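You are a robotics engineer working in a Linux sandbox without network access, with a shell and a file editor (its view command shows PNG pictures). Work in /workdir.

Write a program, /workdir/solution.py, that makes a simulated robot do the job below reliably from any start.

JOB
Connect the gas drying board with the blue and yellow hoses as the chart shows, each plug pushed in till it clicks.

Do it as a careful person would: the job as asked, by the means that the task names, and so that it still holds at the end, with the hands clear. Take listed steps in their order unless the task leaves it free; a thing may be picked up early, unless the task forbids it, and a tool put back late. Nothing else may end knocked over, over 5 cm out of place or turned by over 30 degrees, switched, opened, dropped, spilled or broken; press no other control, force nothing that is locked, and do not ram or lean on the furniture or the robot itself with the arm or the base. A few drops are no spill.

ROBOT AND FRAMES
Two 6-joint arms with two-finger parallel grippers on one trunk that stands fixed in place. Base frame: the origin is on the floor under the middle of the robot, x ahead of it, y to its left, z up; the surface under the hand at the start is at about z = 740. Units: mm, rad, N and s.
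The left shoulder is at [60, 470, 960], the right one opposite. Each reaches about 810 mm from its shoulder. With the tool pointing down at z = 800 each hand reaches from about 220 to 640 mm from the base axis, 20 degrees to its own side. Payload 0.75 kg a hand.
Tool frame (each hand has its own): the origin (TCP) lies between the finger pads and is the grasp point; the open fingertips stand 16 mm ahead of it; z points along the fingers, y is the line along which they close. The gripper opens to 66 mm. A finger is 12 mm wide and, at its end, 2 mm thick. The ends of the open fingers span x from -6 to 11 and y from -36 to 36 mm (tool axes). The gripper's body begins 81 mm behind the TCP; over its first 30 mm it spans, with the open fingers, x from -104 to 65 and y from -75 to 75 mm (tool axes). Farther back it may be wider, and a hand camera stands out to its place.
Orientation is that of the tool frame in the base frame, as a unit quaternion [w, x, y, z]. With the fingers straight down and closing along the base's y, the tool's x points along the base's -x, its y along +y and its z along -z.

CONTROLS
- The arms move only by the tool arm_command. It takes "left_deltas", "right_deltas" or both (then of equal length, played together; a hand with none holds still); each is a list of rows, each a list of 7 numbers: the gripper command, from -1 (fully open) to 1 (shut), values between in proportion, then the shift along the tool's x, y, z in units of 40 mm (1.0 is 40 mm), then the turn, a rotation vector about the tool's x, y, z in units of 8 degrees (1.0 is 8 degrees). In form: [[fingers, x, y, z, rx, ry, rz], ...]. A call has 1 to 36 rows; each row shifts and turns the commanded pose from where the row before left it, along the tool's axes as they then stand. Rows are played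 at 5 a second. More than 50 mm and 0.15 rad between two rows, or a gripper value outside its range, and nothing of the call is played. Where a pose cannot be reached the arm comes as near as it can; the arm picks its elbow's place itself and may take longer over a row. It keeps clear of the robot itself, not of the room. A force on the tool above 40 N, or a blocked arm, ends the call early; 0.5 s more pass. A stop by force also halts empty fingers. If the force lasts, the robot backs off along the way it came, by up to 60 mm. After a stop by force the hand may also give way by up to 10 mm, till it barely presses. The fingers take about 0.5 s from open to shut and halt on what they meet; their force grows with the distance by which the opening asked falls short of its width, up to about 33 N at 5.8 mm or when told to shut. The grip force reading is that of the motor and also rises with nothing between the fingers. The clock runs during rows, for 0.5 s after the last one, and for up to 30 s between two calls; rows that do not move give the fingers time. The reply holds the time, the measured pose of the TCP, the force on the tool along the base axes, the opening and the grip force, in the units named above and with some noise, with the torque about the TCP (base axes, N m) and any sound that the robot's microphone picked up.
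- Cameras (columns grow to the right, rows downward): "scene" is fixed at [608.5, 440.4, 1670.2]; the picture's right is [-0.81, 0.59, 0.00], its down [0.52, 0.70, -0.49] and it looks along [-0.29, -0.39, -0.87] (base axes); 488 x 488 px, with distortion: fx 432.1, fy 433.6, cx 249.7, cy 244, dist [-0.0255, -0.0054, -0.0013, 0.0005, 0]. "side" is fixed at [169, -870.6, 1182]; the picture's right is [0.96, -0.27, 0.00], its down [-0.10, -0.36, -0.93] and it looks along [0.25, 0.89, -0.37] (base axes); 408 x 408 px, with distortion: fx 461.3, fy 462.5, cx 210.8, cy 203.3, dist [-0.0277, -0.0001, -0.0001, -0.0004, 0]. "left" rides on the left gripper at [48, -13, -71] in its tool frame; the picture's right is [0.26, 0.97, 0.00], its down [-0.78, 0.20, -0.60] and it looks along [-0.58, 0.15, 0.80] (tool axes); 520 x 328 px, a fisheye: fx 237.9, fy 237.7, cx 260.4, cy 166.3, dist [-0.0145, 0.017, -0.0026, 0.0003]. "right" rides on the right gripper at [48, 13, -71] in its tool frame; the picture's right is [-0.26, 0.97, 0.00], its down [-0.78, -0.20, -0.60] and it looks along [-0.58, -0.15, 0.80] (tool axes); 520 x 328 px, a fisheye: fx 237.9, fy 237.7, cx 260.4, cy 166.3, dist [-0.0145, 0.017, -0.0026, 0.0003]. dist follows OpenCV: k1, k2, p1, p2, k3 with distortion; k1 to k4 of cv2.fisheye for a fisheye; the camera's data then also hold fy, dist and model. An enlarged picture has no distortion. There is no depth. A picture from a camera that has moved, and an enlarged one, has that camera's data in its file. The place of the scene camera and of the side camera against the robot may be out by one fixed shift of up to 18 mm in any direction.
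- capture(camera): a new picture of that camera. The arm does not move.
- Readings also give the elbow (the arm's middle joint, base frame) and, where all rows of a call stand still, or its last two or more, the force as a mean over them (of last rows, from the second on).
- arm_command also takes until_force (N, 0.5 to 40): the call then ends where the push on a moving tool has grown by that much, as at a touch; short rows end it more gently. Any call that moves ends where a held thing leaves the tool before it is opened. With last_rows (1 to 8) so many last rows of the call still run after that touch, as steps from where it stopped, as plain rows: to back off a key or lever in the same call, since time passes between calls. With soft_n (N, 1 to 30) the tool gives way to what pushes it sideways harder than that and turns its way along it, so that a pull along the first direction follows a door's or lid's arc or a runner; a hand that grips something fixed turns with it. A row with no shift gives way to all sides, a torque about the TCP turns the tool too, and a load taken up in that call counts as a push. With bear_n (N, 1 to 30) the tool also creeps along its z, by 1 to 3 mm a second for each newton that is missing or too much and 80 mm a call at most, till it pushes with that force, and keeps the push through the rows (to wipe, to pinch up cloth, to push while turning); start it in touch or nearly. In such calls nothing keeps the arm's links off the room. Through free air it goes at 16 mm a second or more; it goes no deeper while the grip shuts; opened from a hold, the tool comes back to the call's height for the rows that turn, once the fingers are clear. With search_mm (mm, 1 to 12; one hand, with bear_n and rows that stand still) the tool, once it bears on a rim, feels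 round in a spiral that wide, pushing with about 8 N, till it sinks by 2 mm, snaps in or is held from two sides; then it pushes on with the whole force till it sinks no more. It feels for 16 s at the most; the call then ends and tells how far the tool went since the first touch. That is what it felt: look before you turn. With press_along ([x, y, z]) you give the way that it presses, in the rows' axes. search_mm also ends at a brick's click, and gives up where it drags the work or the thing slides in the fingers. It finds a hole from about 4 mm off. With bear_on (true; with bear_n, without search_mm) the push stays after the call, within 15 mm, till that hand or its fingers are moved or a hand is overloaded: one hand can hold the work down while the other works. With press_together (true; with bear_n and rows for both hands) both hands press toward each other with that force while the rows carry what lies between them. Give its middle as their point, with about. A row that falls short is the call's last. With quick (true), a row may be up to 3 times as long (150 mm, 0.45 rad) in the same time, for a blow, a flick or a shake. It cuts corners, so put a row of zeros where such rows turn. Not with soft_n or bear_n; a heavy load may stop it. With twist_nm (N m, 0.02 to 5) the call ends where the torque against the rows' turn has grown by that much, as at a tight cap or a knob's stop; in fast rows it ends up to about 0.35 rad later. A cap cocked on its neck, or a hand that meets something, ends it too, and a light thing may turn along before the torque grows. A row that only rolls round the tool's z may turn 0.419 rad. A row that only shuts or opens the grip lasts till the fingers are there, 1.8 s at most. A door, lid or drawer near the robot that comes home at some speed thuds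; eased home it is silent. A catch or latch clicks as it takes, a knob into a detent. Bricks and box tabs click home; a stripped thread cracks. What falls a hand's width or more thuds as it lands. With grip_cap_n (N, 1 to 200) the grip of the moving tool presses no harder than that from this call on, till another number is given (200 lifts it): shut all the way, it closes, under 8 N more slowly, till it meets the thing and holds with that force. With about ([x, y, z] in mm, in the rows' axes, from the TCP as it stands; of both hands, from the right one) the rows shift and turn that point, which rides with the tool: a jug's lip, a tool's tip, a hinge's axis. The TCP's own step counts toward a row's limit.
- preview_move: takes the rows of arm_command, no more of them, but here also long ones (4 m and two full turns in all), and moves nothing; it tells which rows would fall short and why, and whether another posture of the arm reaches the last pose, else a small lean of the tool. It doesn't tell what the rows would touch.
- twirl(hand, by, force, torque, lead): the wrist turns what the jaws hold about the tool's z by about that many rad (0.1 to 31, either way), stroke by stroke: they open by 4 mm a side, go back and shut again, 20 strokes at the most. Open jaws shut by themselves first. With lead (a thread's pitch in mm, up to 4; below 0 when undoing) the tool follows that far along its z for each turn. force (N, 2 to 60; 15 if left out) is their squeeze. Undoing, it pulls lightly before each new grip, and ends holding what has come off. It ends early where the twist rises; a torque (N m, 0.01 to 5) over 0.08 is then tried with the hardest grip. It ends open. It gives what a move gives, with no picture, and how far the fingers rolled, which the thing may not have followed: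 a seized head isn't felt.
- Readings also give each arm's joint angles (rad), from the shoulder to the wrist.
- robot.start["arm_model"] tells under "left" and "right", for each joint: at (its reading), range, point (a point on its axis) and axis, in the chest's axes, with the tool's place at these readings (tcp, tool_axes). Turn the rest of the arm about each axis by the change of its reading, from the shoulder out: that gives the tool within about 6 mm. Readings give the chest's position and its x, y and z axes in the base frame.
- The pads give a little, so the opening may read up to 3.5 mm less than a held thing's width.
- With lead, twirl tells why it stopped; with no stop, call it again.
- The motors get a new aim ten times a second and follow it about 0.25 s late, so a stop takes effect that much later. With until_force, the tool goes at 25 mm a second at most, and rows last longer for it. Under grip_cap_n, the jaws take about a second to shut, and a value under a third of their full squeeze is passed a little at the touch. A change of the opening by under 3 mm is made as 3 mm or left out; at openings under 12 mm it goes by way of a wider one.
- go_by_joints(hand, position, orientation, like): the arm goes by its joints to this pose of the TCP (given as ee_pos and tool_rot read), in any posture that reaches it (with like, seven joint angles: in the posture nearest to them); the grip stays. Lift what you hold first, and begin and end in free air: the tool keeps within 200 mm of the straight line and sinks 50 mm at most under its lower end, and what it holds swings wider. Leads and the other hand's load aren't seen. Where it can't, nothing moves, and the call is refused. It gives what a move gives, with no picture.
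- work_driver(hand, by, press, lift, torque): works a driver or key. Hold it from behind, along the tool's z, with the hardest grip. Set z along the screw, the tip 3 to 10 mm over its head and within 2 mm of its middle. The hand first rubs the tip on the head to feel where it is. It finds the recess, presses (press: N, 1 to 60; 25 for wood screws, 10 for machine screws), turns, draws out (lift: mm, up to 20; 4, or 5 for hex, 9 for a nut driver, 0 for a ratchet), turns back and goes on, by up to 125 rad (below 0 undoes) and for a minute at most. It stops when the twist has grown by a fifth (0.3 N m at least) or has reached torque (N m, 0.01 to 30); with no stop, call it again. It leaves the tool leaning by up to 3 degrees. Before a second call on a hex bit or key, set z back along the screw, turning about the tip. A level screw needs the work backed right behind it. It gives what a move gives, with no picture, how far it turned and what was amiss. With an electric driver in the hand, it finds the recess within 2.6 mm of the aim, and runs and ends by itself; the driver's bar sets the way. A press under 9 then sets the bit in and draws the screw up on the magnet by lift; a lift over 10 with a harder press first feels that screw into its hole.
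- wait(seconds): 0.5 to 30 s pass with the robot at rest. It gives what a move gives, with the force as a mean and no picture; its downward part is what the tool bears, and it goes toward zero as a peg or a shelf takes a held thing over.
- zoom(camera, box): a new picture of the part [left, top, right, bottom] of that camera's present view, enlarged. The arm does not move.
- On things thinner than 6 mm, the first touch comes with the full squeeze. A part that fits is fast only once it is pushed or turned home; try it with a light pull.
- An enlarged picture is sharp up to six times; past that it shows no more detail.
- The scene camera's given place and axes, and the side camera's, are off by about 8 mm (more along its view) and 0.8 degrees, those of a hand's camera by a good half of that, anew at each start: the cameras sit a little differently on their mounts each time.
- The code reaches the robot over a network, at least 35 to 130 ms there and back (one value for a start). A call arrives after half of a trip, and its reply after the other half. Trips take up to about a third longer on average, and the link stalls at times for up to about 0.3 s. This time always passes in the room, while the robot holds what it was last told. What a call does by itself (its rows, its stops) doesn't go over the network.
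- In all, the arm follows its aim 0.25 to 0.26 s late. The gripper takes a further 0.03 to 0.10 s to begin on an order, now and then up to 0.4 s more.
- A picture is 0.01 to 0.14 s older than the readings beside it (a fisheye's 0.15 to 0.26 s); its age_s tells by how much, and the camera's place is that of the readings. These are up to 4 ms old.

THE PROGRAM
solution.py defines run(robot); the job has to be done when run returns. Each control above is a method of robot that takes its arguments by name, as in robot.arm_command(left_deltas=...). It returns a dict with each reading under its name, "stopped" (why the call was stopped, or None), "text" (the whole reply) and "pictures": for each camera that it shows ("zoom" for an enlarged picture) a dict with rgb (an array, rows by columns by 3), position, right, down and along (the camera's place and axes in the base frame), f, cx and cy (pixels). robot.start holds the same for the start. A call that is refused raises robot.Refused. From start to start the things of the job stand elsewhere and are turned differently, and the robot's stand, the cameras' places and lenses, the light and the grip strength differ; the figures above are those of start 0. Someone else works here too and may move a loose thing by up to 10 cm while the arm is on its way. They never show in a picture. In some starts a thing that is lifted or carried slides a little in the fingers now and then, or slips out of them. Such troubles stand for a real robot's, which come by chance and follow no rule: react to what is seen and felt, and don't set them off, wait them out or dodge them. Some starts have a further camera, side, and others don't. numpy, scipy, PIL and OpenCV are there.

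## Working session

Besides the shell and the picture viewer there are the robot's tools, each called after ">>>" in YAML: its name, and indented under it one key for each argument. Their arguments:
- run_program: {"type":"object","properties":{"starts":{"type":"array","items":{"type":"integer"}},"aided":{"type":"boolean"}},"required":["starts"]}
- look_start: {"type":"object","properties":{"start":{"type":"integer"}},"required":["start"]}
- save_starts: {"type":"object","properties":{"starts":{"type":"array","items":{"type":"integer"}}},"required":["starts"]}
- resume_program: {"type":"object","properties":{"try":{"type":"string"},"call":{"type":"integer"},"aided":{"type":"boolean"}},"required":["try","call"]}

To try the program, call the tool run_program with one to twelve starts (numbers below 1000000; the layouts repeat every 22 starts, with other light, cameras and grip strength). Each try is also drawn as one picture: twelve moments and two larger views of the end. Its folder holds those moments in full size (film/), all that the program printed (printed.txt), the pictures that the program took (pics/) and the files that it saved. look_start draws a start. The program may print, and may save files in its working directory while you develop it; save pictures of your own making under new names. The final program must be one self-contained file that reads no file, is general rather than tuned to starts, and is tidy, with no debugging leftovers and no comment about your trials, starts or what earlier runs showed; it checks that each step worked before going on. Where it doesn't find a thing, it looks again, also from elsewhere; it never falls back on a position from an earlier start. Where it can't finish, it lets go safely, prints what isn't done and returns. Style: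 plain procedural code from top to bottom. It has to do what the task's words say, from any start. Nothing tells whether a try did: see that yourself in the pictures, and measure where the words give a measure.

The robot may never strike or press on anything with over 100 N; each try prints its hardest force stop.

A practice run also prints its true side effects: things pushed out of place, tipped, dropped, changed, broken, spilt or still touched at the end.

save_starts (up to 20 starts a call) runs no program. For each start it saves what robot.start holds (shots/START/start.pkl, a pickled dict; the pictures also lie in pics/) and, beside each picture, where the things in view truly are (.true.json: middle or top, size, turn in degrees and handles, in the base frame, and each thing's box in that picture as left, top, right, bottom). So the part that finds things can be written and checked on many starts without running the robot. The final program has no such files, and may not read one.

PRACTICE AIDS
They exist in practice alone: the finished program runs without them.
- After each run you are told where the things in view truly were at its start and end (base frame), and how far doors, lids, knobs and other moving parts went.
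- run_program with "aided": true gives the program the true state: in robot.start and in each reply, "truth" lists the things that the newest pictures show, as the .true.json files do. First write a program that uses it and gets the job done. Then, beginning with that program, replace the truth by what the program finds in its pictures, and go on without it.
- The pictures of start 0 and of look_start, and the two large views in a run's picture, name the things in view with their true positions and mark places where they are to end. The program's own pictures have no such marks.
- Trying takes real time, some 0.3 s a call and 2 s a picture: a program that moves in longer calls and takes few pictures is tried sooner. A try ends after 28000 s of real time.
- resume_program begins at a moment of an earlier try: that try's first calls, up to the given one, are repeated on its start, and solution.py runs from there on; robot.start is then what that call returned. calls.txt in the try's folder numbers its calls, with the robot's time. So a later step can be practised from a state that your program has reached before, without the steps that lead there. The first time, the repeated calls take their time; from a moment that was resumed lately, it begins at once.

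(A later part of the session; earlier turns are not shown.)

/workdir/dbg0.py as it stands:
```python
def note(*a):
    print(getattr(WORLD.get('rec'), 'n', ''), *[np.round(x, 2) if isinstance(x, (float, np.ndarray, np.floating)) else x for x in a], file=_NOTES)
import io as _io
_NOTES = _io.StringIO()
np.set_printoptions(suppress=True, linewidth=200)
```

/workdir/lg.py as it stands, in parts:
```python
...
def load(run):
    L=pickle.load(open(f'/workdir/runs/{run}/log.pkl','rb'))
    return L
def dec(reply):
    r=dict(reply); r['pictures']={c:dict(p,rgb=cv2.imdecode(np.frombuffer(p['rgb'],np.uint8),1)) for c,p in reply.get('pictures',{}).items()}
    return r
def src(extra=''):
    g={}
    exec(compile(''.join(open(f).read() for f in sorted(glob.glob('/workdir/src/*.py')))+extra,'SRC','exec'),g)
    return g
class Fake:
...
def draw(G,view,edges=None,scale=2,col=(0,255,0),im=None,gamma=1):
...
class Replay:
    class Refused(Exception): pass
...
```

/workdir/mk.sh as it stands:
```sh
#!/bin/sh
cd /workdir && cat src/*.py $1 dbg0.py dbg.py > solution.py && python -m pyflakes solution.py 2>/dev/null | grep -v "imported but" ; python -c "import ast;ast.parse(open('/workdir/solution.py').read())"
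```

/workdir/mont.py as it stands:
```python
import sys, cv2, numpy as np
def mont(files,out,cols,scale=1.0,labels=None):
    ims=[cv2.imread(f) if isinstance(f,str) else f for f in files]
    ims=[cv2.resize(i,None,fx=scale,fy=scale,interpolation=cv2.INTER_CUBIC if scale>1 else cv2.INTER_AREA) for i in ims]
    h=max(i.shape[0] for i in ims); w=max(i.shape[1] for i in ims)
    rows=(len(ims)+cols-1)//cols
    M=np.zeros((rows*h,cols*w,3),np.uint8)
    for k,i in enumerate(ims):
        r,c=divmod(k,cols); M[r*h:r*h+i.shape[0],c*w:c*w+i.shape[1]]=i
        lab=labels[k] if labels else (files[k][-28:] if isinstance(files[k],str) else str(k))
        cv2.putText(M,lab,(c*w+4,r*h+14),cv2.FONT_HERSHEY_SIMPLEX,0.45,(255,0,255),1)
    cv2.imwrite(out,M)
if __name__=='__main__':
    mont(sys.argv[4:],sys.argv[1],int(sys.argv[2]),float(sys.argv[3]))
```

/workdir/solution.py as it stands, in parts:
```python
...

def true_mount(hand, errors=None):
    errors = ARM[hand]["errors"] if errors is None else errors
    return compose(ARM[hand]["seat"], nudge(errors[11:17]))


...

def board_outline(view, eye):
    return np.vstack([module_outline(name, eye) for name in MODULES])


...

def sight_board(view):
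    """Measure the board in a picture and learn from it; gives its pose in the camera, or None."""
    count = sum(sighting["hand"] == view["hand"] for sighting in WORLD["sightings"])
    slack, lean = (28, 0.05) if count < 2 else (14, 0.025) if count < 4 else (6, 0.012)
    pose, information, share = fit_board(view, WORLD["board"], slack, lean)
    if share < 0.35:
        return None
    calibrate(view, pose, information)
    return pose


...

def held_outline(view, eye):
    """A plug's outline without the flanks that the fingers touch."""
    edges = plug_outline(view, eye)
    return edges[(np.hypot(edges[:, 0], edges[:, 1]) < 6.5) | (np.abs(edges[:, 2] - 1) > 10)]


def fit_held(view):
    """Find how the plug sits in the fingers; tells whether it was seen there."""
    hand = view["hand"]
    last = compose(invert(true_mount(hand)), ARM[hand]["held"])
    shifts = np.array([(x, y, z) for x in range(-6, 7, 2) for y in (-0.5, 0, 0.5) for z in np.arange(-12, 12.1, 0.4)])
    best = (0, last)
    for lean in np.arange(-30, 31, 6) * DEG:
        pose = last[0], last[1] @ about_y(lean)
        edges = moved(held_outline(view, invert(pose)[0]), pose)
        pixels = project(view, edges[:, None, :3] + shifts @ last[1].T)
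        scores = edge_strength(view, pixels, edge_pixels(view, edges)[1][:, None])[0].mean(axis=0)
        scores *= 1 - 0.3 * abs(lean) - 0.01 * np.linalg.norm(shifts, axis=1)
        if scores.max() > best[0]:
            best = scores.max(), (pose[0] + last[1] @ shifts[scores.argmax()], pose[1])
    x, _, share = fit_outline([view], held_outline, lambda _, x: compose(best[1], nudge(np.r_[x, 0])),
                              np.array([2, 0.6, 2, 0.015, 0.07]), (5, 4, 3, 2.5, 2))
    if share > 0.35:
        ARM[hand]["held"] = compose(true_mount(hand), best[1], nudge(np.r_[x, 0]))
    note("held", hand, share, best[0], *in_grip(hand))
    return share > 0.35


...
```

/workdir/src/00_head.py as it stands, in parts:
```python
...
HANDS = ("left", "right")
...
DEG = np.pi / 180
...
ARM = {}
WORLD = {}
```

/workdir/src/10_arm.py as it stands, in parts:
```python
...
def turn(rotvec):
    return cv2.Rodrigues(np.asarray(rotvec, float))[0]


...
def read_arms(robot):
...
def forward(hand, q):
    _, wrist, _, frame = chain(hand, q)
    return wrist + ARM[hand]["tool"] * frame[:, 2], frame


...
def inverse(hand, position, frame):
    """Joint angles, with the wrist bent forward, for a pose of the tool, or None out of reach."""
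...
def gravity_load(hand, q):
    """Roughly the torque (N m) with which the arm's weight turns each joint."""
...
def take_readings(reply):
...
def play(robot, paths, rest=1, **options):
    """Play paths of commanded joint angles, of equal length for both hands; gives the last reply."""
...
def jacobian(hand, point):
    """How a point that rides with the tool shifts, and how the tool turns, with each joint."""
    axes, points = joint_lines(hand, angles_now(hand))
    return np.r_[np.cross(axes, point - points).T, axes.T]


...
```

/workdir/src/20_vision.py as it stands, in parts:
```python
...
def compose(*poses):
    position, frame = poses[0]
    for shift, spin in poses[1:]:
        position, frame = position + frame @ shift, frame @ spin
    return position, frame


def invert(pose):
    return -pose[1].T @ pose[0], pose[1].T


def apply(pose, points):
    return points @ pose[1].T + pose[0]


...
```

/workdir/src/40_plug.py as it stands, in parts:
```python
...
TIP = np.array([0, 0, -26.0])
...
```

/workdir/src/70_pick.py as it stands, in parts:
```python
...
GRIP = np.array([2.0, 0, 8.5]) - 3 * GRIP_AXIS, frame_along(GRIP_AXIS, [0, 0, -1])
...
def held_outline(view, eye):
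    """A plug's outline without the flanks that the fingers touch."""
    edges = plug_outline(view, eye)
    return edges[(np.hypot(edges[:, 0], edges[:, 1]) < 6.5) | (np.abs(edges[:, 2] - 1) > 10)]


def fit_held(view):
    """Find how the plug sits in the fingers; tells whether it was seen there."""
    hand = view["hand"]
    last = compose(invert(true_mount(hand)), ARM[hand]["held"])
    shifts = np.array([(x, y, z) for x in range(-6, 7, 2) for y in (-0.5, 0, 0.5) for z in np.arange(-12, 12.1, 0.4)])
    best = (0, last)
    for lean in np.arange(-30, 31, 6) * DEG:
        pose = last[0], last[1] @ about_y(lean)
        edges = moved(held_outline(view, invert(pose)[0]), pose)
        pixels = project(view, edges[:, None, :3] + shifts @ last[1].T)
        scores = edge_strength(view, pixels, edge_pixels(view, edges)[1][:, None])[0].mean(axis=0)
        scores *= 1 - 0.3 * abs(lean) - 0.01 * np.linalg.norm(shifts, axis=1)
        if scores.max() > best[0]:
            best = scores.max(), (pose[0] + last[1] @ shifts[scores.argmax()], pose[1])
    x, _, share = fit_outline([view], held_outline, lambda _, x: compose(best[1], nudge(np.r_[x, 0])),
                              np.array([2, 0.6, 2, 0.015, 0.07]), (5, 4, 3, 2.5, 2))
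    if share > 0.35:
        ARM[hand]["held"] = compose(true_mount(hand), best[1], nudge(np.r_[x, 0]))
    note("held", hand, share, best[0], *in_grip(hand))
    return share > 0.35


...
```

>>> run_program:
  starts: [0,12]

```text
start 0: the program ran to its end; ended at 155 s after 93 calls; force stops 0; side effects: gb blue2 hose a is still touched; picture: runs/017_start0/film.png
truly, at the start (base frame, mm): blue gas hose middle [354.0, 364.0, 743.0]; blue hose plug middle [314.0, 275.0, 747.0], turned 163.0 degrees; blue hose plug middle [353.0, 266.0, 747.0], turned -8.0 degrees; blue gas hose middle [346.0, -362.0, 743.0]; blue hose plug middle [312.0, -270.0, 747.0], turned 12.0 degrees; blue hose plug middle [351.0, -264.0, 747.0], turned -175.0 degrees; blue gas hose middle [534.0, 353.0, 743.0]; blue hose plug middle [498.0, 261.0, 747.0], turned 165.0 degrees; blue hose plug middle [538.0, 255.0, 747.0], turned -5.0 degrees; blue gas hose middle [554.0, -400.0, 743.0]; blue hose plug middle [528.0, -305.0, 747.0], turned 6.0 degrees; blue hose plug middle [568.0, -303.0, 747.0], turned -180.0 degrees; blue gas hose middle [631.0, 327.0, 743.0]; blue hose plug middle [600.0, 234.0, 747.0], turned 169.0 degrees; blue hose plug middle [640.0, 229.0, 747.0], turned -2.0 degrees; yellow gas hose middle [455.0, 349.0, 743.0]
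truly, at the end (base frame, mm): blue gas hose middle [354.0, 364.0, 743.0]; blue hose plug middle [314.0, 275.0, 747.0], turned 163.0 degrees; blue hose plug middle [353.0, 266.0, 747.0], turned -8.0 degrees; blue gas hose middle [346.0, -362.0, 743.0]; blue hose plug middle [312.0, -270.0, 747.0], turned 12.0 degrees; blue hose plug middle [351.0, -264.0, 747.0], turned -175.0 degrees; blue gas hose middle [530.0, -22.0, 878.0]; blue hose plug middle [505.0, 53.0, 859.0], turned 171.0 degrees; blue hose plug middle [486.0, -111.0, 855.0], turned -18.0 degrees; blue gas hose middle [554.0, -400.0, 743.0]; blue hose plug middle [528.0, -305.0, 747.0], turned 6.0 degrees; blue hose plug middle [568.0, -303.0, 747.0], turned -180.0 degrees; blue gas hose middle [631.0, 327.0, 743.0]; blue hose plug middle [600.0, 234.0, 747.0], turned 169.0 degrees; blue hose plug middle [640.0, 229.0, 747.0], turned -2.0 degrees; yellow gas hose middle [455.0, 349.0, 743.0]
plug failed

start 12: the program ran to its end; ended at 128 s after 70 calls; force stops 0; side effects: gb blue2 hose a is still touched; gb blue2 hose b is still touched; picture: runs/017_start12/film.png
truly, at the start (base frame, mm): blue gas hose middle [327.0, 285.0, 743.0]; blue hose plug middle [315.0, 188.0, 747.0], turned 180.0 degrees; blue hose plug middle [355.0, 191.0, 747.0], turned 9.0 degrees; blue gas hose middle [348.0, -348.0, 743.0]; blue hose plug middle [303.0, -260.0, 747.0], turned -169.0 degrees; blue hose plug middle [347.0, -249.0, 747.0], turned -174.0 degrees; blue gas hose middle [525.0, 324.0, 745.0]; blue hose plug middle [502.0, 229.0, 747.0], turned -11.0 degrees; blue hose plug middle [539.0, 228.0, 747.0], turned -3.0 degrees; blue gas hose middle [465.0, -354.0, 743.0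]; blue hose plug middle [507.0, -265.0, 747.0], turned -34.0 degrees; blue hose plug middle [539.0, -289.0, 747.0], turned 140.0 degrees; blue gas hose middle [664.0, 342.0, 743.0]; blue hose plug middle [603.0, 265.0, 747.0], turned 148.0 degrees; blue hose plug middle [638.0, 247.0, 747.0], turned -23.0 degrees; yellow gas hose middle [484.0, 303.0, 743.0]
truly, at the end (base frame, mm): blue gas hose middle [327.0, 285.0, 743.0]; blue hose plug middle [315.0, 188.0, 747.0], turned 180.0 degrees; blue hose plug middle [355.0, 191.0, 747.0], turned 9.0 degrees; blue gas hose middle [348.0, -348.0, 743.0]; blue hose plug middle [303.0, -260.0, 747.0], turned -169.0 degrees; blue hose plug middle [347.0, -249.0, 747.0], turned -174.0 degrees; blue gas hose middle [526.0, -34.0, 969.0]; blue hose plug middle [490.0, 17.0, 1013.0], turned 172.0 degrees; blue hose plug middle [520.0, -123.0, 857.0], turned -11.0 degrees; blue gas hose middle [465.0, -354.0, 743.0]; blue hose plug middle [507.0, -265.0, 747.0], turned -34.0 degrees; blue hose plug middle [539.0, -289.0, 747.0], turned 140.0 degrees; blue gas hose middle [664.0, 342.0, 743.0]; blue hose plug middle [603.0, 265.0, 747.0], turned 148.0 degrees; blue hose plug middle [638.0, 247.0, 747.0], turned -23.0 degrees; yellow gas hose middle [466.0, 314.0, 743.0]
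plug failed
```

```bash
cd /workdir && cat runs/017_start0/notes.txt runs/017_start12/notes.txt; ls runs/017_start0/pics | grep -v json | tr '\n' ' '; cat > calls.py <<'EOF'
import sys,lg,numpy as np
np.set_printoptions(suppress=True,linewidth=200,precision=2)
L=lg.load(sys.argv[1]); a,b=int(sys.argv[2]),int(sys.argv[3])
for i in range(a,min(b+1,len(L))):
    n,k,r=L[i]
    if isinstance(r,tuple): print(i,n,r); continue
    if n!='arm_command': print(i,n,k); continue
    h='left' if 'left_deltas' in k else 'right'
    extra=[l for l in r['text'].split('\n') if not l.startswith(('left_','right_','chest','time','left joints','right joints'))]
    print(i,r['time'],h[0],len(k[h+'_deltas']),{x:y for x,y in k.items() if 'deltas' not in x and x!='press_along'},r[h+'_ee_pos'],r[h+'_wrist_force'],r[h+'_width'],[e[:200] for e in extra])
EOF
python calls.py 017_start0 60 93 | grep -v zoom; python calls.py 017_start12 64 70 | grep -v zoom
```

```text
28 ===== left blue SILICA OUT SIEVE IN
40 held left 0.91 0.58 [-1.65 -0.2   1.52] [ 0.01  0.01 -0.  ]
44 hanging 1.25 0.7 [440.33   6.05 959.03] [0.   0.06 1.  ]
46 hanging 1.29 0.81 [434.77   2.98 959.82] [0.02 0.05 1.  ]
48 hanging 1.29 0.62 [434.64   2.93 960.08] [-0.12  0.01  0.99]
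53 held right 0.58 0.49 [-2.41  0.37 -1.15] [ 0.01 -0.04  0.  ]
58 held right 0.76 0.59 [ 0.28 -0.23 -0.26] [ 0.01 -0.03  0.  ]
58 socket SIEVE IN True [-0.48 -0.06  0.51] tip [-0.59  1.27 15.68]
63 steer 0.47
64 held right 0.73 0.58 [ 0.66 -0.26 -0.27] [ 0.01 -0.02  0.  ]
64 socket SIEVE IN True [-0.19 -0.24  0.7 ] tip [-0.06 -0.    4.76]
65 steer 0.16
66 held right 0.78 0.58 [ 0.7  -0.28 -0.29] [ 0.01 -0.02  0.  ]
66 socket SIEVE IN True [-0.29 -0.12  0.49] tip [ 0.05 -0.06  3.75]
67 felt True [ 0.56 -0.59 -6.07] [1.2 3.2 1. ]
68 press 18 snap stopped in row 5 (right hand): it sank and bears again, or is held from two sides; the commanded pose is now the measured one [-2.27 -3.35 11.19]
69 held right 0.53 0.44 [ 0.15 -0.15 -0.87] [ 0.01 -0.01  0.  ]
69 socket SIEVE IN True [-0.04 -0.06  0.5 ] tip [  3.12  -0.82 -14.03]
73 held left 0.79 0.64 [-1.43 -0.22  1.53] [0.   0.01 0.  ]
76 held left 0.78 0.6 [-1.86 -0.08  1.44] [0.   0.01 0.  ]
76 socket SILICA OUT True [-0.46  0.43 -0.19] tip [ 2.77 -3.51 25.2 ]
81 steer 0.86
82 held left 0.78 0.6 [-1.89 -0.13  1.34] [0.   0.01 0.  ]
82 socket SILICA OUT True [-0.31  0.11  1.01] tip [0.79 0.18 4.19]
87 steer 0.96
88 held left 0.77 0.62 [-1.84 -0.16  1.33] [0.   0.01 0.  ]
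88 socket SILICA OUT True [-0.21  0.16  0.84] tip [-0.95  0.33 -0.43]
89 felt True [-0.02 -0.34 -3.65] [-0.1  0.8  0.1]
90 press 18 None stopped in row 5 (left hand): it sank and bears again, or is held from two sides; the commanded pose is now the measured one [-5.04  4.71 11.5 ]
91 held left 0.53 0.46 [-4.04 -0.42  0.79] [-0.  0.  0.]
91 socket SILICA OUT True [ 0.02 -0.05  0.55] tip [ 3.46 -0.77 -8.04]
28 ===== left blue SILICA OUT SIEVE IN
40 held left 0.9 0.62 [-1.76 -0.2   0.61] [-0.01 -0.01 -0.  ]
44 hanging 1.3 0.69 [449.71  -2.71 958.59] [0.02 0.05 1.  ]
46 hanging 1.29 0.82 [447.01  -3.46 958.33] [0.01 0.04 1.  ]
48 hanging 1.29 0.85 [446.92  -3.36 958.22] [0.02 0.05 1.  ]
52 held right 0.75 0.49 [-0.27 -0.3   1.04] [ 0.01 -0.04  0.  ]
57 held right 0.76 0.57 [-0.23 -0.24  1.18] [ 0.01 -0.03  0.  ]
57 socket SIEVE IN True [ 0.27  0.24 -0.09] tip [ 1.75  0.83 18.42]
58 steer 0.27
59 held right 0.72 0.58 [-0.26 -0.18  1.27] [ 0.01 -0.02  0.  ]
59 socket SIEVE IN True [0.03 0.16 0.12] tip [0.58 0.16 7.63]
64 steer 1.27
65 held right 0.74 0.56 [-0.34 -0.12  1.25] [ 0.01 -0.02  0.  ]
65 socket SIEVE IN True [0.07 0.1  0.09] tip [-0.13  1.3   1.39]
66 felt True [ 1.11  0.37 -0.83] [3.6 3.9 0.3]
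67 press 18 None None [-0.05  0.22 10.78]
68 held right 0.45 0.44 [-3.6   0.03  0.59] [0. 0. 0.]
68 socket SIEVE IN True [-0.21 -0.46  0.47] tip [  4.42   0.07 -10.28]
000_left.png 000_right.png 000_scene.png 000_side.png 002_left.png 006_left.png 008_left.png 011_left.png 013_left.png 016_left.png 018_left.png 022_right.png 025_right.png 027_right.png 030_right.png 032_right.png 034_right.png 038_zoom.png 041_zoom.png 043_zoom.png 049_zoom.png 055_zoom.png 057_zoom.png 060_zoom.png 066_zoom.png 068_scene.png 069_side.png 071_zoom.png 078_zoom.png 080_zoom.png 085_zoom.png 090_zoom.png 093_zoom.png 100_zoom.png 107_zoom.png 111_zoom.png 112_scene.png 113_side.png 60 96.8 r 2 {} [478.0, -99.1, 889.5] [-0.3, -1.5, 2.8] 12.4 []
61 97.8 r 2 {} [477.5, -100.6, 887.9] [0.5, 1.8, 2.4] 12.4 []
62 98.8 r 2 {} [477.5, -100.6, 887.7] [-1.0, -1.2, 1.8] 12.4 []
63 99.8 r 2 {} [477.4, -100.7, 887.5] [1.0, 1.0, 2.4] 12.4 []
65 101.2 r 2 {} [477.3, -100.5, 887.2] [0.1, 0.6, 4.7] 12.4 []
67 103.8 r 8 {'until_force': 7} [478.0, -100.3, 877.8] [1.2, 3.2, 1.0] 12.4 ["stopped in row 8 (right hand): the force on the tool changed by as much as was asked; the commanded pose now lies on the row's line, as far along as the tool got"]
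68 120.9 r 5 {'bear_n': 18, 'search_mm': 4} [478.1, -100.6, 869.9] [-1.1, -0.1, 0.8] 12.4 ['the right tool went since the first touch: [0.5, -0.7, -6.9]', 'heard: snap', 'stopped in row 5 (right hand): it sank and bears again, or is held from two sides; the commanded pose is now the measured one']
70 122.7 r 4 {} [478.0, -100.7, 869.9] [1.5, 3.6, 0.1] 27.4 []
71 125.3 r 10 {} [439.7, -102.5, 962.6] [1.3, -0.3, -7.1] 27.4 []
72 128.4 r 13 {} [343.5, -382.5, 1047.5] [10.4, 3.2, 2.0] 27.4 []
74 131.0 l 8 {} [486.4, 33.5, 930.9] [1.2, -2.8, 4.1] 12.5 []
75 133.2 l 8 {} [488.3, 35.8, 903.4] [-3.1, 3.0, 1.7] 12.5 []
77 135.2 l 5 {} [485.5, 38.5, 886.2] [0.2, -0.5, 4.6] 12.5 []
78 136.2 l 2 {} [485.1, 39.1, 884.3] [1.0, -2.7, 3.3] 12.5 []
79 137.2 l 2 {} [485.6, 39.0, 883.4] [-1.0, 1.7, 4.2] 12.5 []
80 138.1 l 2 {} [486.3, 38.9, 883.7] [-1.7, 0.8, 3.8] 12.5 []
81 139.1 l 2 {} [486.2, 38.9, 883.4] [1.6, -1.7, 3.0] 12.5 []
83 140.6 l 2 {} [486.1, 38.9, 881.5] [0.3, -0.5, 3.7] 12.5 []
84 141.5 l 2 {} [484.9, 38.9, 880.6] [1.6, -1.2, 2.3] 12.5 []
85 142.5 l 2 {} [485.0, 39.0, 880.4] [1.1, -3.1, 2.9] 12.5 []
86 143.4 l 2 {} [484.9, 39.1, 880.1] [-4.0, 6.5, 3.7] 12.5 []
87 144.4 l 2 {} [484.6, 38.9, 879.7] [-5.1, 9.5, 2.1] 12.5 []
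89 146.8 l 8 {'until_force': 7} [484.7, 37.7, 875.7] [-0.1, 0.8, 0.1] 12.5 ["stopped in row 7 (left hand): the force on the tool changed by as much as was asked; the commanded pose now lies on the row's line, as far along as the tool got"]
90 154.5 l 5 {'bear_n': 18, 'search_mm': 4} [485.7, 37.6, 870.8] [-3.2, 2.8, 3.0] 12.5 ['the left tool went since the first touch: [0.8, 0.1, -4.3]', 'stopped in row 5 (left hand): it sank and bears again, or is held from two sides; the commanded pose is now the measured one']
92 capture {'camera': 'scene'}
93 capture {'camera': 'side'}
64 106.5 r 2 {} [522.9, -130.4, 879.5] [2.2, 1.7, 2.6] 12.3 []
66 108.6 r 8 {'until_force': 7} [524.1, -131.0, 877.3] [3.6, 3.9, 0.3] 12.3 ["stopped in row 5 (right hand): the force on the tool changed by as much as was asked; the commanded pose now lies on the row's line, as far along as the tool got"]
67 126.6 r 5 {'bear_n': 18, 'search_mm': 4} [524.0, -133.9, 869.4] [19.5, 18.7, 5.8] 12.3 ['the right tool went since the first touch: [0.0, -1.5, -5.4]']
69 capture {'camera': 'scene'}
70 capture {'camera': 'side'}
```

```bash
cd /workdir && cat > t15.py <<'EOF'
import lg, numpy as np
np.set_printoptions(precision=2,suppress=True,linewidth=200)
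G=lg.src(); globals().update({k:v for k,v in G.items() if not k.startswith('__')})
D=[]
for run in ('017_start0','017_start12','016_start0','016_start9'):
    L=lg.load(run); read_arms(lg.Fake(lg.dec(L[0][2])))
    cmd={h:forward(h,ARM[h]['command']) for h in HANDS}; bad={h:False for h in HANDS}
    for i,(n,k,r) in enumerate(L):
        if n!='arm_command': continue
        take_readings(r)
        for h in HANDS:
            if h+'_deltas' not in k: continue
            p,f=cmd[h]
            for row in k[h+'_deltas']:
                p=p+f@np.array(row[1:4])*40; f=f@turn(np.array(row[4:])*8*DEG)
            cmd[h]=p,f
            if r['stopped'] or 'bear_n' in k: bad[h]=True
            if 'commanded pose is now the measured' in r['text']: cmd[h]=forward(h,ARM[h]['read']); bad[h]=False; continue
            if bad[h]: continue
            q=inverse(h,p,f)
            if q is None: continue
            pt=forward(h,ARM[h]['read'])[0]; tau=jacobian(h,pt).T@np.r_[np.array(r[h+'_wrist_force'])/1000,np.zeros(3)]+jacobian(h,pt)[3:].T@np.array(r[h+'_ft_torque'])
            D.append((run,h,(q-ARM[h]['read'])*1000,tau,gravity_load(h,q)))
for run in sorted({d[0] for d in D}):
  for h in HANDS:
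    E=np.array([d[2] for d in D if d[0]==run and d[1]==h]); T=np.array([d[3] for d in D if d[0]==run and d[1]==h])
    out=[]
    for j in range(6):
        A=np.c_[E[:,j],np.ones(len(E))]; c=np.linalg.lstsq(A,T[:,j],rcond=None)[0]; out.append(f'K{-c[0]*1000:6.1f} r{np.corrcoef(E[:,j],T[:,j])[0,1]:5.2f} e{E[:,j].mean():4.0f}±{E[:,j].std():2.0f}')
    print(run[-7:],h[0],len(E),' | '.join(out))
EOF
python t15.py; P=runs/017_start0/pics; python mont.py v/m.png 4 0.62 $P/055_zoom.png $P/060_zoom.png $P/066_zoom.png $P/069_side.png $P/071_zoom.png $P/080_zoom.png $P/085_zoom.png $P/090_zoom.png $P/093_zoom.png $P/107_zoom.png $P/111_zoom.png $P/112_scene.png
```

```text
_start0 l 12 K  -2.9 r 0.02 e  -1± 4 | K  14.7 r-0.15 e  -4±10 | K   0.5 r-0.00 e   5±10 | K -14.4 r 0.33 e  -4± 6 | K  42.3 r-0.12 e  -6± 6 | K   2.1 r-0.18 e   2± 5
_start0 r 18 K  32.1 r-0.13 e   1± 4 | K -18.0 r 0.22 e   4± 8 | K 261.8 r-0.74 e  -5± 8 | K -12.9 r 0.27 e  -6± 8 | K -29.1 r 0.16 e  -5± 8 | K   3.2 r-0.35 e   5± 8
_start9 l 12 K  37.2 r-0.19 e   0± 3 | K  16.8 r-0.26 e  -2±12 | K  85.8 r-0.29 e   1±11 | K  -0.3 r 0.01 e   5± 9 | K  40.8 r-0.13 e  -2± 7 | K   2.1 r-0.36 e  -1± 9
_start9 r 18 K  35.3 r-0.48 e  -5± 7 | K  -3.9 r 0.03 e  -0± 6 | K 144.2 r-0.39 e  -2± 5 | K  -1.8 r 0.09 e -11±11 | K  26.4 r-0.13 e  -4± 5 | K   1.8 r-0.18 e   4± 6
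_start0 l 12 K  -0.6 r 0.00 e   2± 3 | K -18.5 r 0.17 e  -4± 8 | K  30.0 r-0.08 e   4± 7 | K  -5.7 r 0.09 e  -3± 5 | K  75.6 r-0.20 e  -7± 5 | K   1.2 r-0.15 e   0± 7
_start0 r 27 K -29.8 r 0.11 e   2± 2 | K  22.0 r-0.10 e   0± 6 | K 175.2 r-0.63 e  -4± 9 | K -25.3 r 0.41 e  -7± 7 | K  86.2 r-0.28 e   3± 5 | K  -1.1 r 0.14 e   5± 7
start12 l 12 K -17.1 r 0.05 e   0± 3 | K   7.9 r-0.08 e  -1±12 | K 302.1 r-0.80 e   0± 8 | K  15.0 r-0.27 e   5± 6 | K-240.7 r 0.55 e  -4± 5 | K  -1.5 r 0.15 e  -2± 5
start12 r 23 K -40.1 r 0.31 e   2± 4 | K -40.0 r 0.21 e   1± 6 | K 157.8 r-0.65 e   0±10 | K -27.3 r 0.58 e  -5± 7 | K  52.2 r-0.20 e  -1± 6 | K  -1.8 r 0.24 e   2± 7
```

View /workdir/v/m.png

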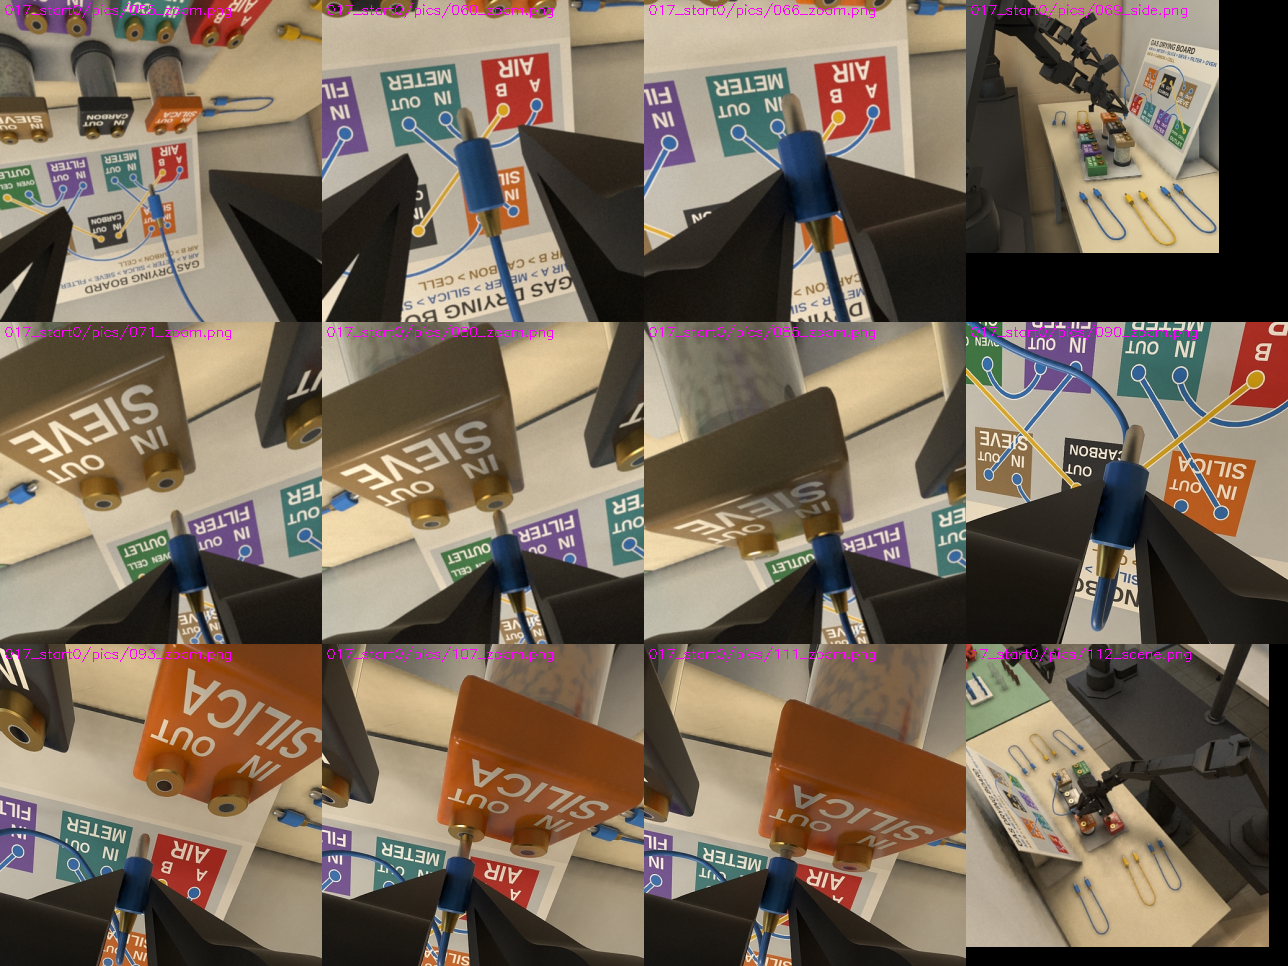

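```bash
cd /workdir && cat > dbg.py <<'EOF'

# ---- dev only: log every call; RESUME=(run, call) replays that run's log up to the call
import pickle as _pk, time as _tm, traceback as _tb
_run = run
def _dec(x):
    x = dict(x); x['pictures'] = {c: dict(p, rgb=cv2.imdecode(np.frombuffer(p['rgb'], np.uint8), 1)) for c, p in x.get('pictures', {}).items()}
    return x
class _Rec:
    def __init__(s, r):
        s._r = r; s.Refused = r.Refused; s.n = 0
        if globals().get('RESUME'):
            s.log = _pk.load(open(f'/workdir/runs/{RESUME[0]}/log.pkl', 'rb'))[:RESUME[1] + 1]; s.start = _dec(s.log[0][2])
        else:
            s.start = r.start; s.log = [('start', {}, s._strip(r.start))]
    def _strip(s, x):
        x = dict(x); x['pictures'] = {c: dict(p, rgb=cv2.imencode('.png', p['rgb'])[1].tobytes()) for c, p in x.get('pictures', {}).items()}
        return x
    def __getattr__(s, n):
        def f(**k):
            s.n += 1
            if s.n < len(s.log):
                m, _, x = s.log[s.n]
                assert m == n, (s.n, m, n)
                if isinstance(x, tuple): raise s.Refused(x[1])
                return _dec(x)
            try: x = getattr(s._r, n)(**k)
            except s.Refused as e:
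                s.log.append((n, k, ('refused', str(e)))); raise
            s.log.append((n, k, s._strip(x))); return x
        return f
def run(robot):
    r = WORLD['rec'] = _Rec(robot)
    try: _run(r)
    finally:
        _pk.dump(r.log, open('log.pkl', 'wb')); open('notes.txt', 'w').write(_NOTES.getvalue())
EOF
cat e10.py - > e11.py <<'EOF'
RESUME=('017_start0',69)
def let_go(robot,h):
    q0=ARM[h]['command'].copy(); D=[]
    for j,a in enumerate((25,30,35,50,50,80)):
        for d in (a/2,a,-a/2,-a,0):
            q=q0+np.eye(6)[j]*d/1000
            r=play(robot,{h:[q]},rest=3)
            D.append((q,ARM[h]['read'].copy(),ARM[h]['force'],np.array(r[h+'_ft_torque'])))
            J=jacobian(h,forward(h,ARM[h]['read'])[0])
            note(j,d,(q-ARM[h]['read'])*1000,J.T@np.r_[ARM[h]['force']/1000,D[-1][3]],ARM[h]['force'],r['stopped'])
    _pk.dump((D,h),open('D.pkl','wb'))
    raise SystemExit
EOF
./mk.sh e11.py
```

```text
(no output)
```

>>> resume_program:
  try: "runs/017_start0"
  call: 69

```text
start 0: the program ran to its end; ended at 166 s after 30 calls; force stops 0; side effects: gb blue2 hose a is still touched; gb blue2 hose b is still touched; picture: runs/018_start0/film.png
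truly, at the start (base frame, mm): blue gas hose middle [354.0, 364.0, 743.0]; blue hose plug middle [314.0, 275.0, 747.0], turned 163.0 degrees; blue hose plug middle [353.0, 266.0, 747.0], turned -8.0 degrees; blue gas hose middle [346.0, -362.0, 743.0]; blue hose plug middle [312.0, -270.0, 747.0], turned 12.0 degrees; blue hose plug middle [351.0, -264.0, 747.0], turned -175.0 degrees; blue gas hose middle [534.0, 353.0, 743.0]; blue hose plug middle [498.0, 261.0, 747.0], turned 165.0 degrees; blue hose plug middle [538.0, 255.0, 747.0], turned -5.0 degrees; blue gas hose middle [554.0, -400.0, 743.0]; blue hose plug middle [528.0, -305.0, 747.0], turned 6.0 degrees; blue hose plug middle [568.0, -303.0, 747.0], turned -180.0 degrees; blue gas hose middle [631.0, 327.0, 743.0]; blue hose plug middle [600.0, 234.0, 747.0], turned 169.0 degrees; blue hose plug middle [640.0, 229.0, 747.0], turned -2.0 degrees; yellow gas hose middle [455.0, 349.0, 743.0]
truly, at the end (base frame, mm): blue gas hose middle [354.0, 364.0, 743.0]; blue hose plug middle [314.0, 275.0, 747.0], turned 163.0 degrees; blue hose plug middle [353.0, 266.0, 747.0], turned -8.0 degrees; blue gas hose middle [346.0, -362.0, 743.0]; blue hose plug middle [312.0, -270.0, 747.0], turned 12.0 degrees; blue hose plug middle [351.0, -264.0, 747.0], turned -175.0 degrees; blue gas hose middle [495.0, -25.0, 969.0]; blue hose plug middle [458.0, 27.0, 1014.0], turned 159.0 degrees; blue hose plug middle [484.0, -113.0, 855.0], turned -17.0 degrees; blue gas hose middle [554.0, -400.0, 743.0]; blue hose plug middle [528.0, -305.0, 747.0], turned 6.0 degrees; blue hose plug middle [568.0, -303.0, 747.0], turned -180.0 degrees; blue gas hose middle [631.0, 327.0, 743.0]; blue hose plug middle [600.0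, 234.0, 747.0], turned 169.0 degrees; blue hose plug middle [640.0, 229.0, 747.0], turned -2.0 degrees; yellow gas hose middle [455.0, 349.0, 743.0]
```

```bash
cd /workdir && tail -31 runs/018_start0/notes.txt; head -3 runs/018_start0/calls.txt; tail -2 runs/018_start0/calls.txt
```

```text
69 socket SIEVE IN True [-0.04 -0.06  0.5 ] tip [  3.12  -0.82 -14.03]
70 0 12.5 [12.5  2.  -2.   0.   0.  -5. ] [-0.61 -0.28 -0.97 -0.29 -0.31  0.02] [ 3.67  1.52 -0.01] None
71 0 25 [25.  2. -2.  1.  0. -7.] [-0.94 -0.38 -1.31 -0.41 -0.18  0.01] [4.96 2.26 0.09] None
72 0 -12.5 [-12.5   2.   -2.    1.    0.   -3. ] [ 1.11 -0.37  0.31  0.07  0.23 -0.07] [-3.52 -0.04  1.18] None
73 0 -25 [-25.   2.  -3.   1.   2.  -5.] [ 2.1  -0.84 -0.17  0.01 -0.22 -0.07] [-4.17  1.49  1.99] None
74 0 0 [ 0.  2. -2.  1.  2. -5.] [ 0.32 -0.84  0.26  0.16  0.35 -0.03] [-2.78 -1.53  2.3 ] None
75 1 15.0 [ 0. 15. -2.  3.  0. -3.] [-0.99 -4.07  0.76  0.34  1.94  0.07] [-8.16 -9.73  9.87] None
76 1 30 [ -4.  25.   2.  12. -11.   4.] [-0.78 -6.79  0.28 -0.07  2.8  -0.11] [-11.6  -12.67  15.84] None
77 1 -15.0 [ -2. -18.   4.   0.  -7.   4.] [ 1.39 -0.53 -2.15 -0.73 -0.78 -0.06] [ 3.55  6.97 -0.1 ] None
78 1 -30 [  0. -30.   4.  -7.  -2.   4.] [ 1.44  1.56 -1.48 -0.64 -1.31 -0.16] [ 5.31  8.33 -4.43] None
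79 1 0 [ 0.  0.  2. -6.  0. -1.] [ 0.24 -0.62 -1.11 -0.26 -0.29  0.05] [1.97 2.52 0.72] None
80 2 17.5 [ -2.    0.    8.5  19.    0.  -15. ] [ 0.93 -1.78 -3.31 -1.22 -0.76  0.02] [5.67 7.23 1.57] None
81 2 35 [ -2.   2.  23.  22.   2. -21.] [ 1.28 -2.19 -6.14 -2.2  -1.71  0.12] [13.01 14.63  0.23] None
82 2 -17.5 [  2.    2.  -17.5  -4.    2.   -5. ] [-1.73  1.06  3.23  0.92  1.35 -0.12] [-5.43 -9.09 -0.1 ] None
83 2 -35 [  2.   0. -26. -25.   0.  13.] [-1.49  2.05  5.97  2.16  2.   -0.12] [-12.61 -14.38   0.09] None
84 2 0 [ 2.  0.  4. -9.  0.  7.] [ 1.56 -0.97 -1.42 -0.25 -0.49  0.07] [0.08 4.39 1.41] None
85 3 25.0 [ 2.  2.  2. 14.  0. -7.] [ 0.1  -0.77 -1.71 -0.79 -0.39 -0.06] [3.93 3.36 0.41] None
86 3 50 [ 3.  4.  4. 29.  5. -7.] [ 0.79 -1.09 -3.32 -1.42 -0.95 -0.08] [ 7.21  8.03 -0.07] None
87 3 -25.0 [  0.   4.  -9. -13.   5.  -8.] [0.28 0.08 0.64 0.44 0.03 0.1 ] [-2.36 -1.27  0.33] None
88 3 -50 [  0.   2. -12. -22.   5.  -1.] [0.85 0.59 1.29 0.8  0.05 0.08] [-4.47 -1.22 -0.1 ] None
89 3 0 [ 0.  2. -7. 12.  3. -5.] [-0.59  0.09  0.39 -0.05  0.15 -0.08] [ 0.11 -1.9  -0.04] None
90 4 25.0 [ -2.   2.  -7.   8.  23. -17.] [-1.38 -0.46 -1.09 -0.51 -0.23  0.07] [ 5.01  0.18 -0.14] None
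91 4 50 [ -9.   0.  -3.  -6.  24. -19.] [-0.36  0.34 -1.63 -0.59 -1.09  0.13] [ 6.51  3.98 -2.41] None
92 4 -25.0 [  2.  11. -12.  -6. -13.  11.] [ 1.6  -1.84 -0.62 -0.11  0.36 -0.12] [-3.96  1.22  4.35] None
93 4 -50 [  5.  13. -12.  -9. -29.  20.] [-0.09 -3.09  1.85  0.37  2.35 -0.29] [-11.22  -9.52   8.9 ] None
94 4 0 [  2.  11. -12.  -7.   7.  -7.] [-1.12  0.13  0.91  0.41  0.35  0.1 ] [-0.79 -3.66  0.24] None
95 5 40.0 [  2.   9. -12.  -6.   2.   7.] [-0.97 -0.08  1.74  0.41  0.86 -0.16] [-3.68 -6.03  1.53] None
96 5 80 [  0.   9. -12.  -6.   2.  31.] [-0.04 -0.65  0.77  0.12  0.52 -0.24] [-3.   -3.    2.45] None
97 5 -40.0 [  0.   7. -10.  -2.   3. -20.] [-1.42  0.19  1.74  0.53  1.09  0.05] [-3.17 -6.    0.64] None
98 5 -80 [  0.   7.  -9.  -2.   5. -22.] [-0.97  0.15  1.51  0.6   0.7   0.12] [-3.11 -5.08  0.54] None
99 5 0 [ 0.  7. -9. -6.  2.  7.] [-0.74 -0.2   1.83  0.41  0.84 -0.2 ] [-4.42 -6.34  1.91] None
1 4.4 s arm_command
2 4.5 s capture
3 6.0 s arm_command
98 165.1 s arm_command
99 166.4 s arm_command
```

```bash
cd /workdir && cat > rp.py <<'EOF'
"""replay a run through a program; hook(G) may patch; returns G"""
import lg, numpy as np
np.set_printoptions(precision=2,suppress=True,linewidth=200)
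def replay(run,prog=None,upto=None,hook=None):
    if prog is None:
        G={}; s=open(f'/workdir/runs/{run}/solution.py').read(); s=s[:s.index('# ---- dev only')]; exec(compile(s,'SOL','exec'),G)
    else: G=lg.src(open(prog).read()+open('/workdir/dbg0.py').read() if prog else open('/workdir/dbg0.py').read())
    R=lg.Replay(run,upto); G['R']=R
    class N:
        n=property(lambda s:R.i)
    G['WORLD']['rec']=N()
    if hook: hook(G)
    try: G['run'](R)
    except lg.End as e: print(e)
    return G
EOF
cat > t16.py <<'EOF'
from rp import *
from mont import mont
import sys
ims=[];lab=[]
def hook(G):
    fh=G['fit_held']; sb=G['sight_board']; last={}
    def sight(v):
        last['b']=sb(v); last['v']=v; return last['b']
    def fit(v):
        r=fh(v)
        if G['R'].i in want and last.get('v') is v:
            h=v['hand']; pc=G['compose'](G['invert'](G['true_mount'](h)),G['ARM'][h]['held'])
            im=lg.draw(G,v,G['moved'](G['held_outline'](v,G['invert'](pc)[0]),pc),scale=2.6,gamma=0.6)
            b=last['b']; lg.draw(G,v,G['moved'](G['board_outline'](v,G['invert'](b)[0]),b),scale=2.6,col=(255,0,255),im=im)
            c=(G['project'](v,pc[0])*2.6).astype(int); ims.append(im[max(c[1]-700,0):c[1]+300,max(c[0]-210,0):c[0]+210]); lab.append(str(G['R'].i))
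        return r
    G['fit_held']=fit; G['sight_board']=sight
want=[int(a) for a in sys.argv[2:]]
replay(sys.argv[1],upto=max(want),hook=hook)
mont(ims,'v/a.png',3,1,lab)
EOF
python t16.py 017_start0 66 69 91
```

```text
end of log
```

View /workdir/v/a.png

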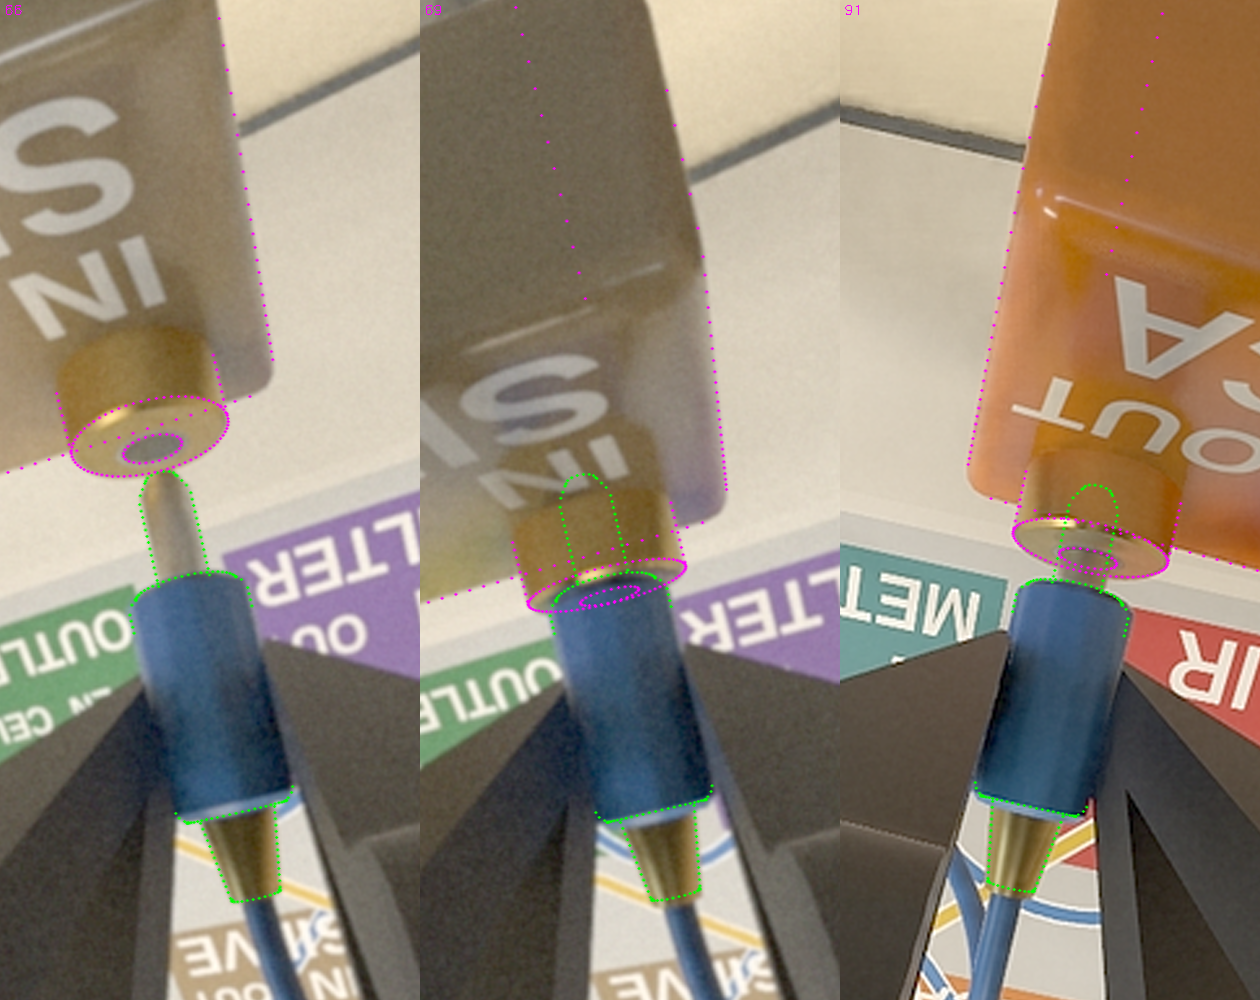

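```bash
cd /workdir && sed -i 's/^PLUG_RIMS = .*/PLUG_RIMS = [PLUG[k] for k in (0, 3, 5, 6, 8)]/' src/40_plug.py && sed -i 's/(np.abs(edges\[:, 2\] - 1) > 10)/(np.abs(edges[:, 2] - 1.4) > 10.4)/; s/np.array(\[2, 0.6, 2, 0.015, 0.07\]), (5, 4, 3, 2.5, 2))/np.array([2, 0.6, 2, 0.015, 0.07]), (4, 3, 2.5, 2, 2))/' src/70_pick.py && cat > t17.py <<'EOF'
from rp import *
import sys,pickle
# collect held views with the run's own code, for offline fitting
out=[]
for run in sys.argv[1:]:
    def hook(G):
        fh=G['fit_held']
        def fit(v):
            h=v['hand']; before=G['ARM'][h]['held']; r=fh(v)
            w={k:x for k,x in v.items() if k not in('slopes','level')}; w['rgb']=v['rgb'].astype(np.uint8)
            out.append((run,G['R'].i,w,G['true_mount'](h),before,G['ARM'][h]['held'])); return r
        G['fit_held']=fit
    replay(run,hook=hook)
pickle.dump(out,open('v/held.pkl','wb'))
EOF
python t17.py 017_start0 017_start12; cat > t18.py <<'EOF'
from rp import *
import pickle,cv2,time
G=lg.src(open('dbg0.py').read()); globals().update({k:v for k,v in G.items() if not k.startswith('__')})
def fix(v):
    rgb=v['rgb'].astype(np.float32); v['rgb']=rgb
    smooth = cv2.GaussianBlur(rgb, (0, 0), 0.8)
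    v['slopes']=[cv2.Sobel(smooth, cv2.CV_32F, dx, 1 - dx, ksize=3) / 8 for dx in (1, 0)]
    v['level']=cv2.GaussianBlur(rgb, (0, 0), 2) + 24
for run,i,v,mount,before,after in pickle.load(open('v/held.pkl','rb')):
    fix(v); h=v['hand']; ARM[h]={'held':GRIP}; G['true_mount']=lambda h:mount
    G['note']=lambda *a:print(run,i,*[np.round(x,2) if not isinstance(x,str) else x for x in a[1:]],'tip',apply(compose(invert(GRIP),ARM[h]['held']),TIP)-TIP,'old',apply(compose(invert(GRIP),after),TIP)-TIP)
    fit_held(v)
EOF
python t18.py
```

```text
plug failed
plug failed
017_start0 40 left 0.86 0.59 [-1.59 -0.19  1.54] [ 0.01  0.01 -0.  ] tip [-1.83  0.06  1.54] old [-1.9   0.04  1.53]
017_start0 53 right 0.74 0.51 [ 0.84 -0.2  -0.  ] [ 0.02 -0.02  0.  ] tip [1.41 0.19 0.01] old [-1.33  0.52 -1.12]
017_start0 58 right 0.74 0.59 [ 0.43 -0.24 -0.27] [ 0.01 -0.02 -0.  ] tip [ 0.99  0.04 -0.26] old [ 1.12  0.06 -0.25]
017_start0 64 right 0.72 0.58 [ 0.63 -0.29 -0.3 ] [ 0.01 -0.02  0.  ] tip [ 1.07 -0.08 -0.29] old [ 1.28 -0.   -0.27]
017_start0 66 right 0.76 0.59 [ 0.6  -0.28 -0.34] [ 0.01 -0.02  0.  ] tip [ 1.11 -0.07 -0.33] old [ 1.29 -0.03 -0.29]
017_start0 69 right 0.57 0.45 [-1.07 -0.05  0.09] [ 0.01 -0.02  0.  ] tip [-0.52  0.12  0.1 ] old [ 0.37  0.18 -0.87]
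017_start0 73 left 0.78 0.6 [-1.45 -0.22  1.53] [ 0.    0.01 -0.  ] tip [-1.63 -0.13  1.53] old [-1.62 -0.11  1.53]
017_start0 76 left 0.8 0.64 [-1.82 -0.06  1.45] [0.   0.01 0.  ] tip [-2.03 -0.03  1.45] old [-2.03 -0.01  1.44]
017_start0 82 left 0.81 0.61 [-1.85 -0.13  1.36] [ 0.    0.01 -0.  ] tip [-1.99 -0.02  1.36] old [-2.02 -0.02  1.35]
017_start0 88 left 0.79 0.6 [-1.79 -0.15  1.34] [ 0.    0.01 -0.  ] tip [-1.99 -0.06  1.34] old [-1.98 -0.04  1.33]
017_start0 91 left 0.63 0.49 [-1.5  -0.14  1.52] [-0.01 -0.04  0.  ] tip [-0.39 -0.28  1.54] old [-4.1  -0.48  0.79]
017_start12 40 left 0.87 0.56 [-1.67 -0.18  0.63] [-0.01 -0.   -0.  ] tip [-1.59 -0.34  0.63] old [-1.63 -0.34  0.61]
017_start12 52 right 0.79 0.5 [ 0.12 -0.38  1.11] [ 0.01 -0.02 -0.  ] tip [ 0.52 -0.14  1.11] old [ 0.66 -0.16  1.05]
017_start12 57 right 0.73 0.58 [-0.39 -0.21  1.17] [ 0.01 -0.02 -0.  ] tip [ 0.26 -0.04  1.18] old [ 0.5  -0.05  1.19]
017_start12 59 right 0.74 0.59 [-0.25 -0.18  1.27] [ 0.01 -0.01  0.  ] tip [ 0.08 -0.01  1.27] old [0.13 0.01 1.27]
017_start12 65 right 0.71 0.56 [-0.27 -0.16  1.26] [ 0.   -0.02  0.  ] tip [ 0.19 -0.05  1.27] old [0.11 0.02 1.26]
017_start12 68 right 0.59 0.46 [-0.61 -0.18  1.34] [-0.   -0.03  0.  ] tip [ 0.12 -0.22  1.35] old [-3.68  0.08  0.59]
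```

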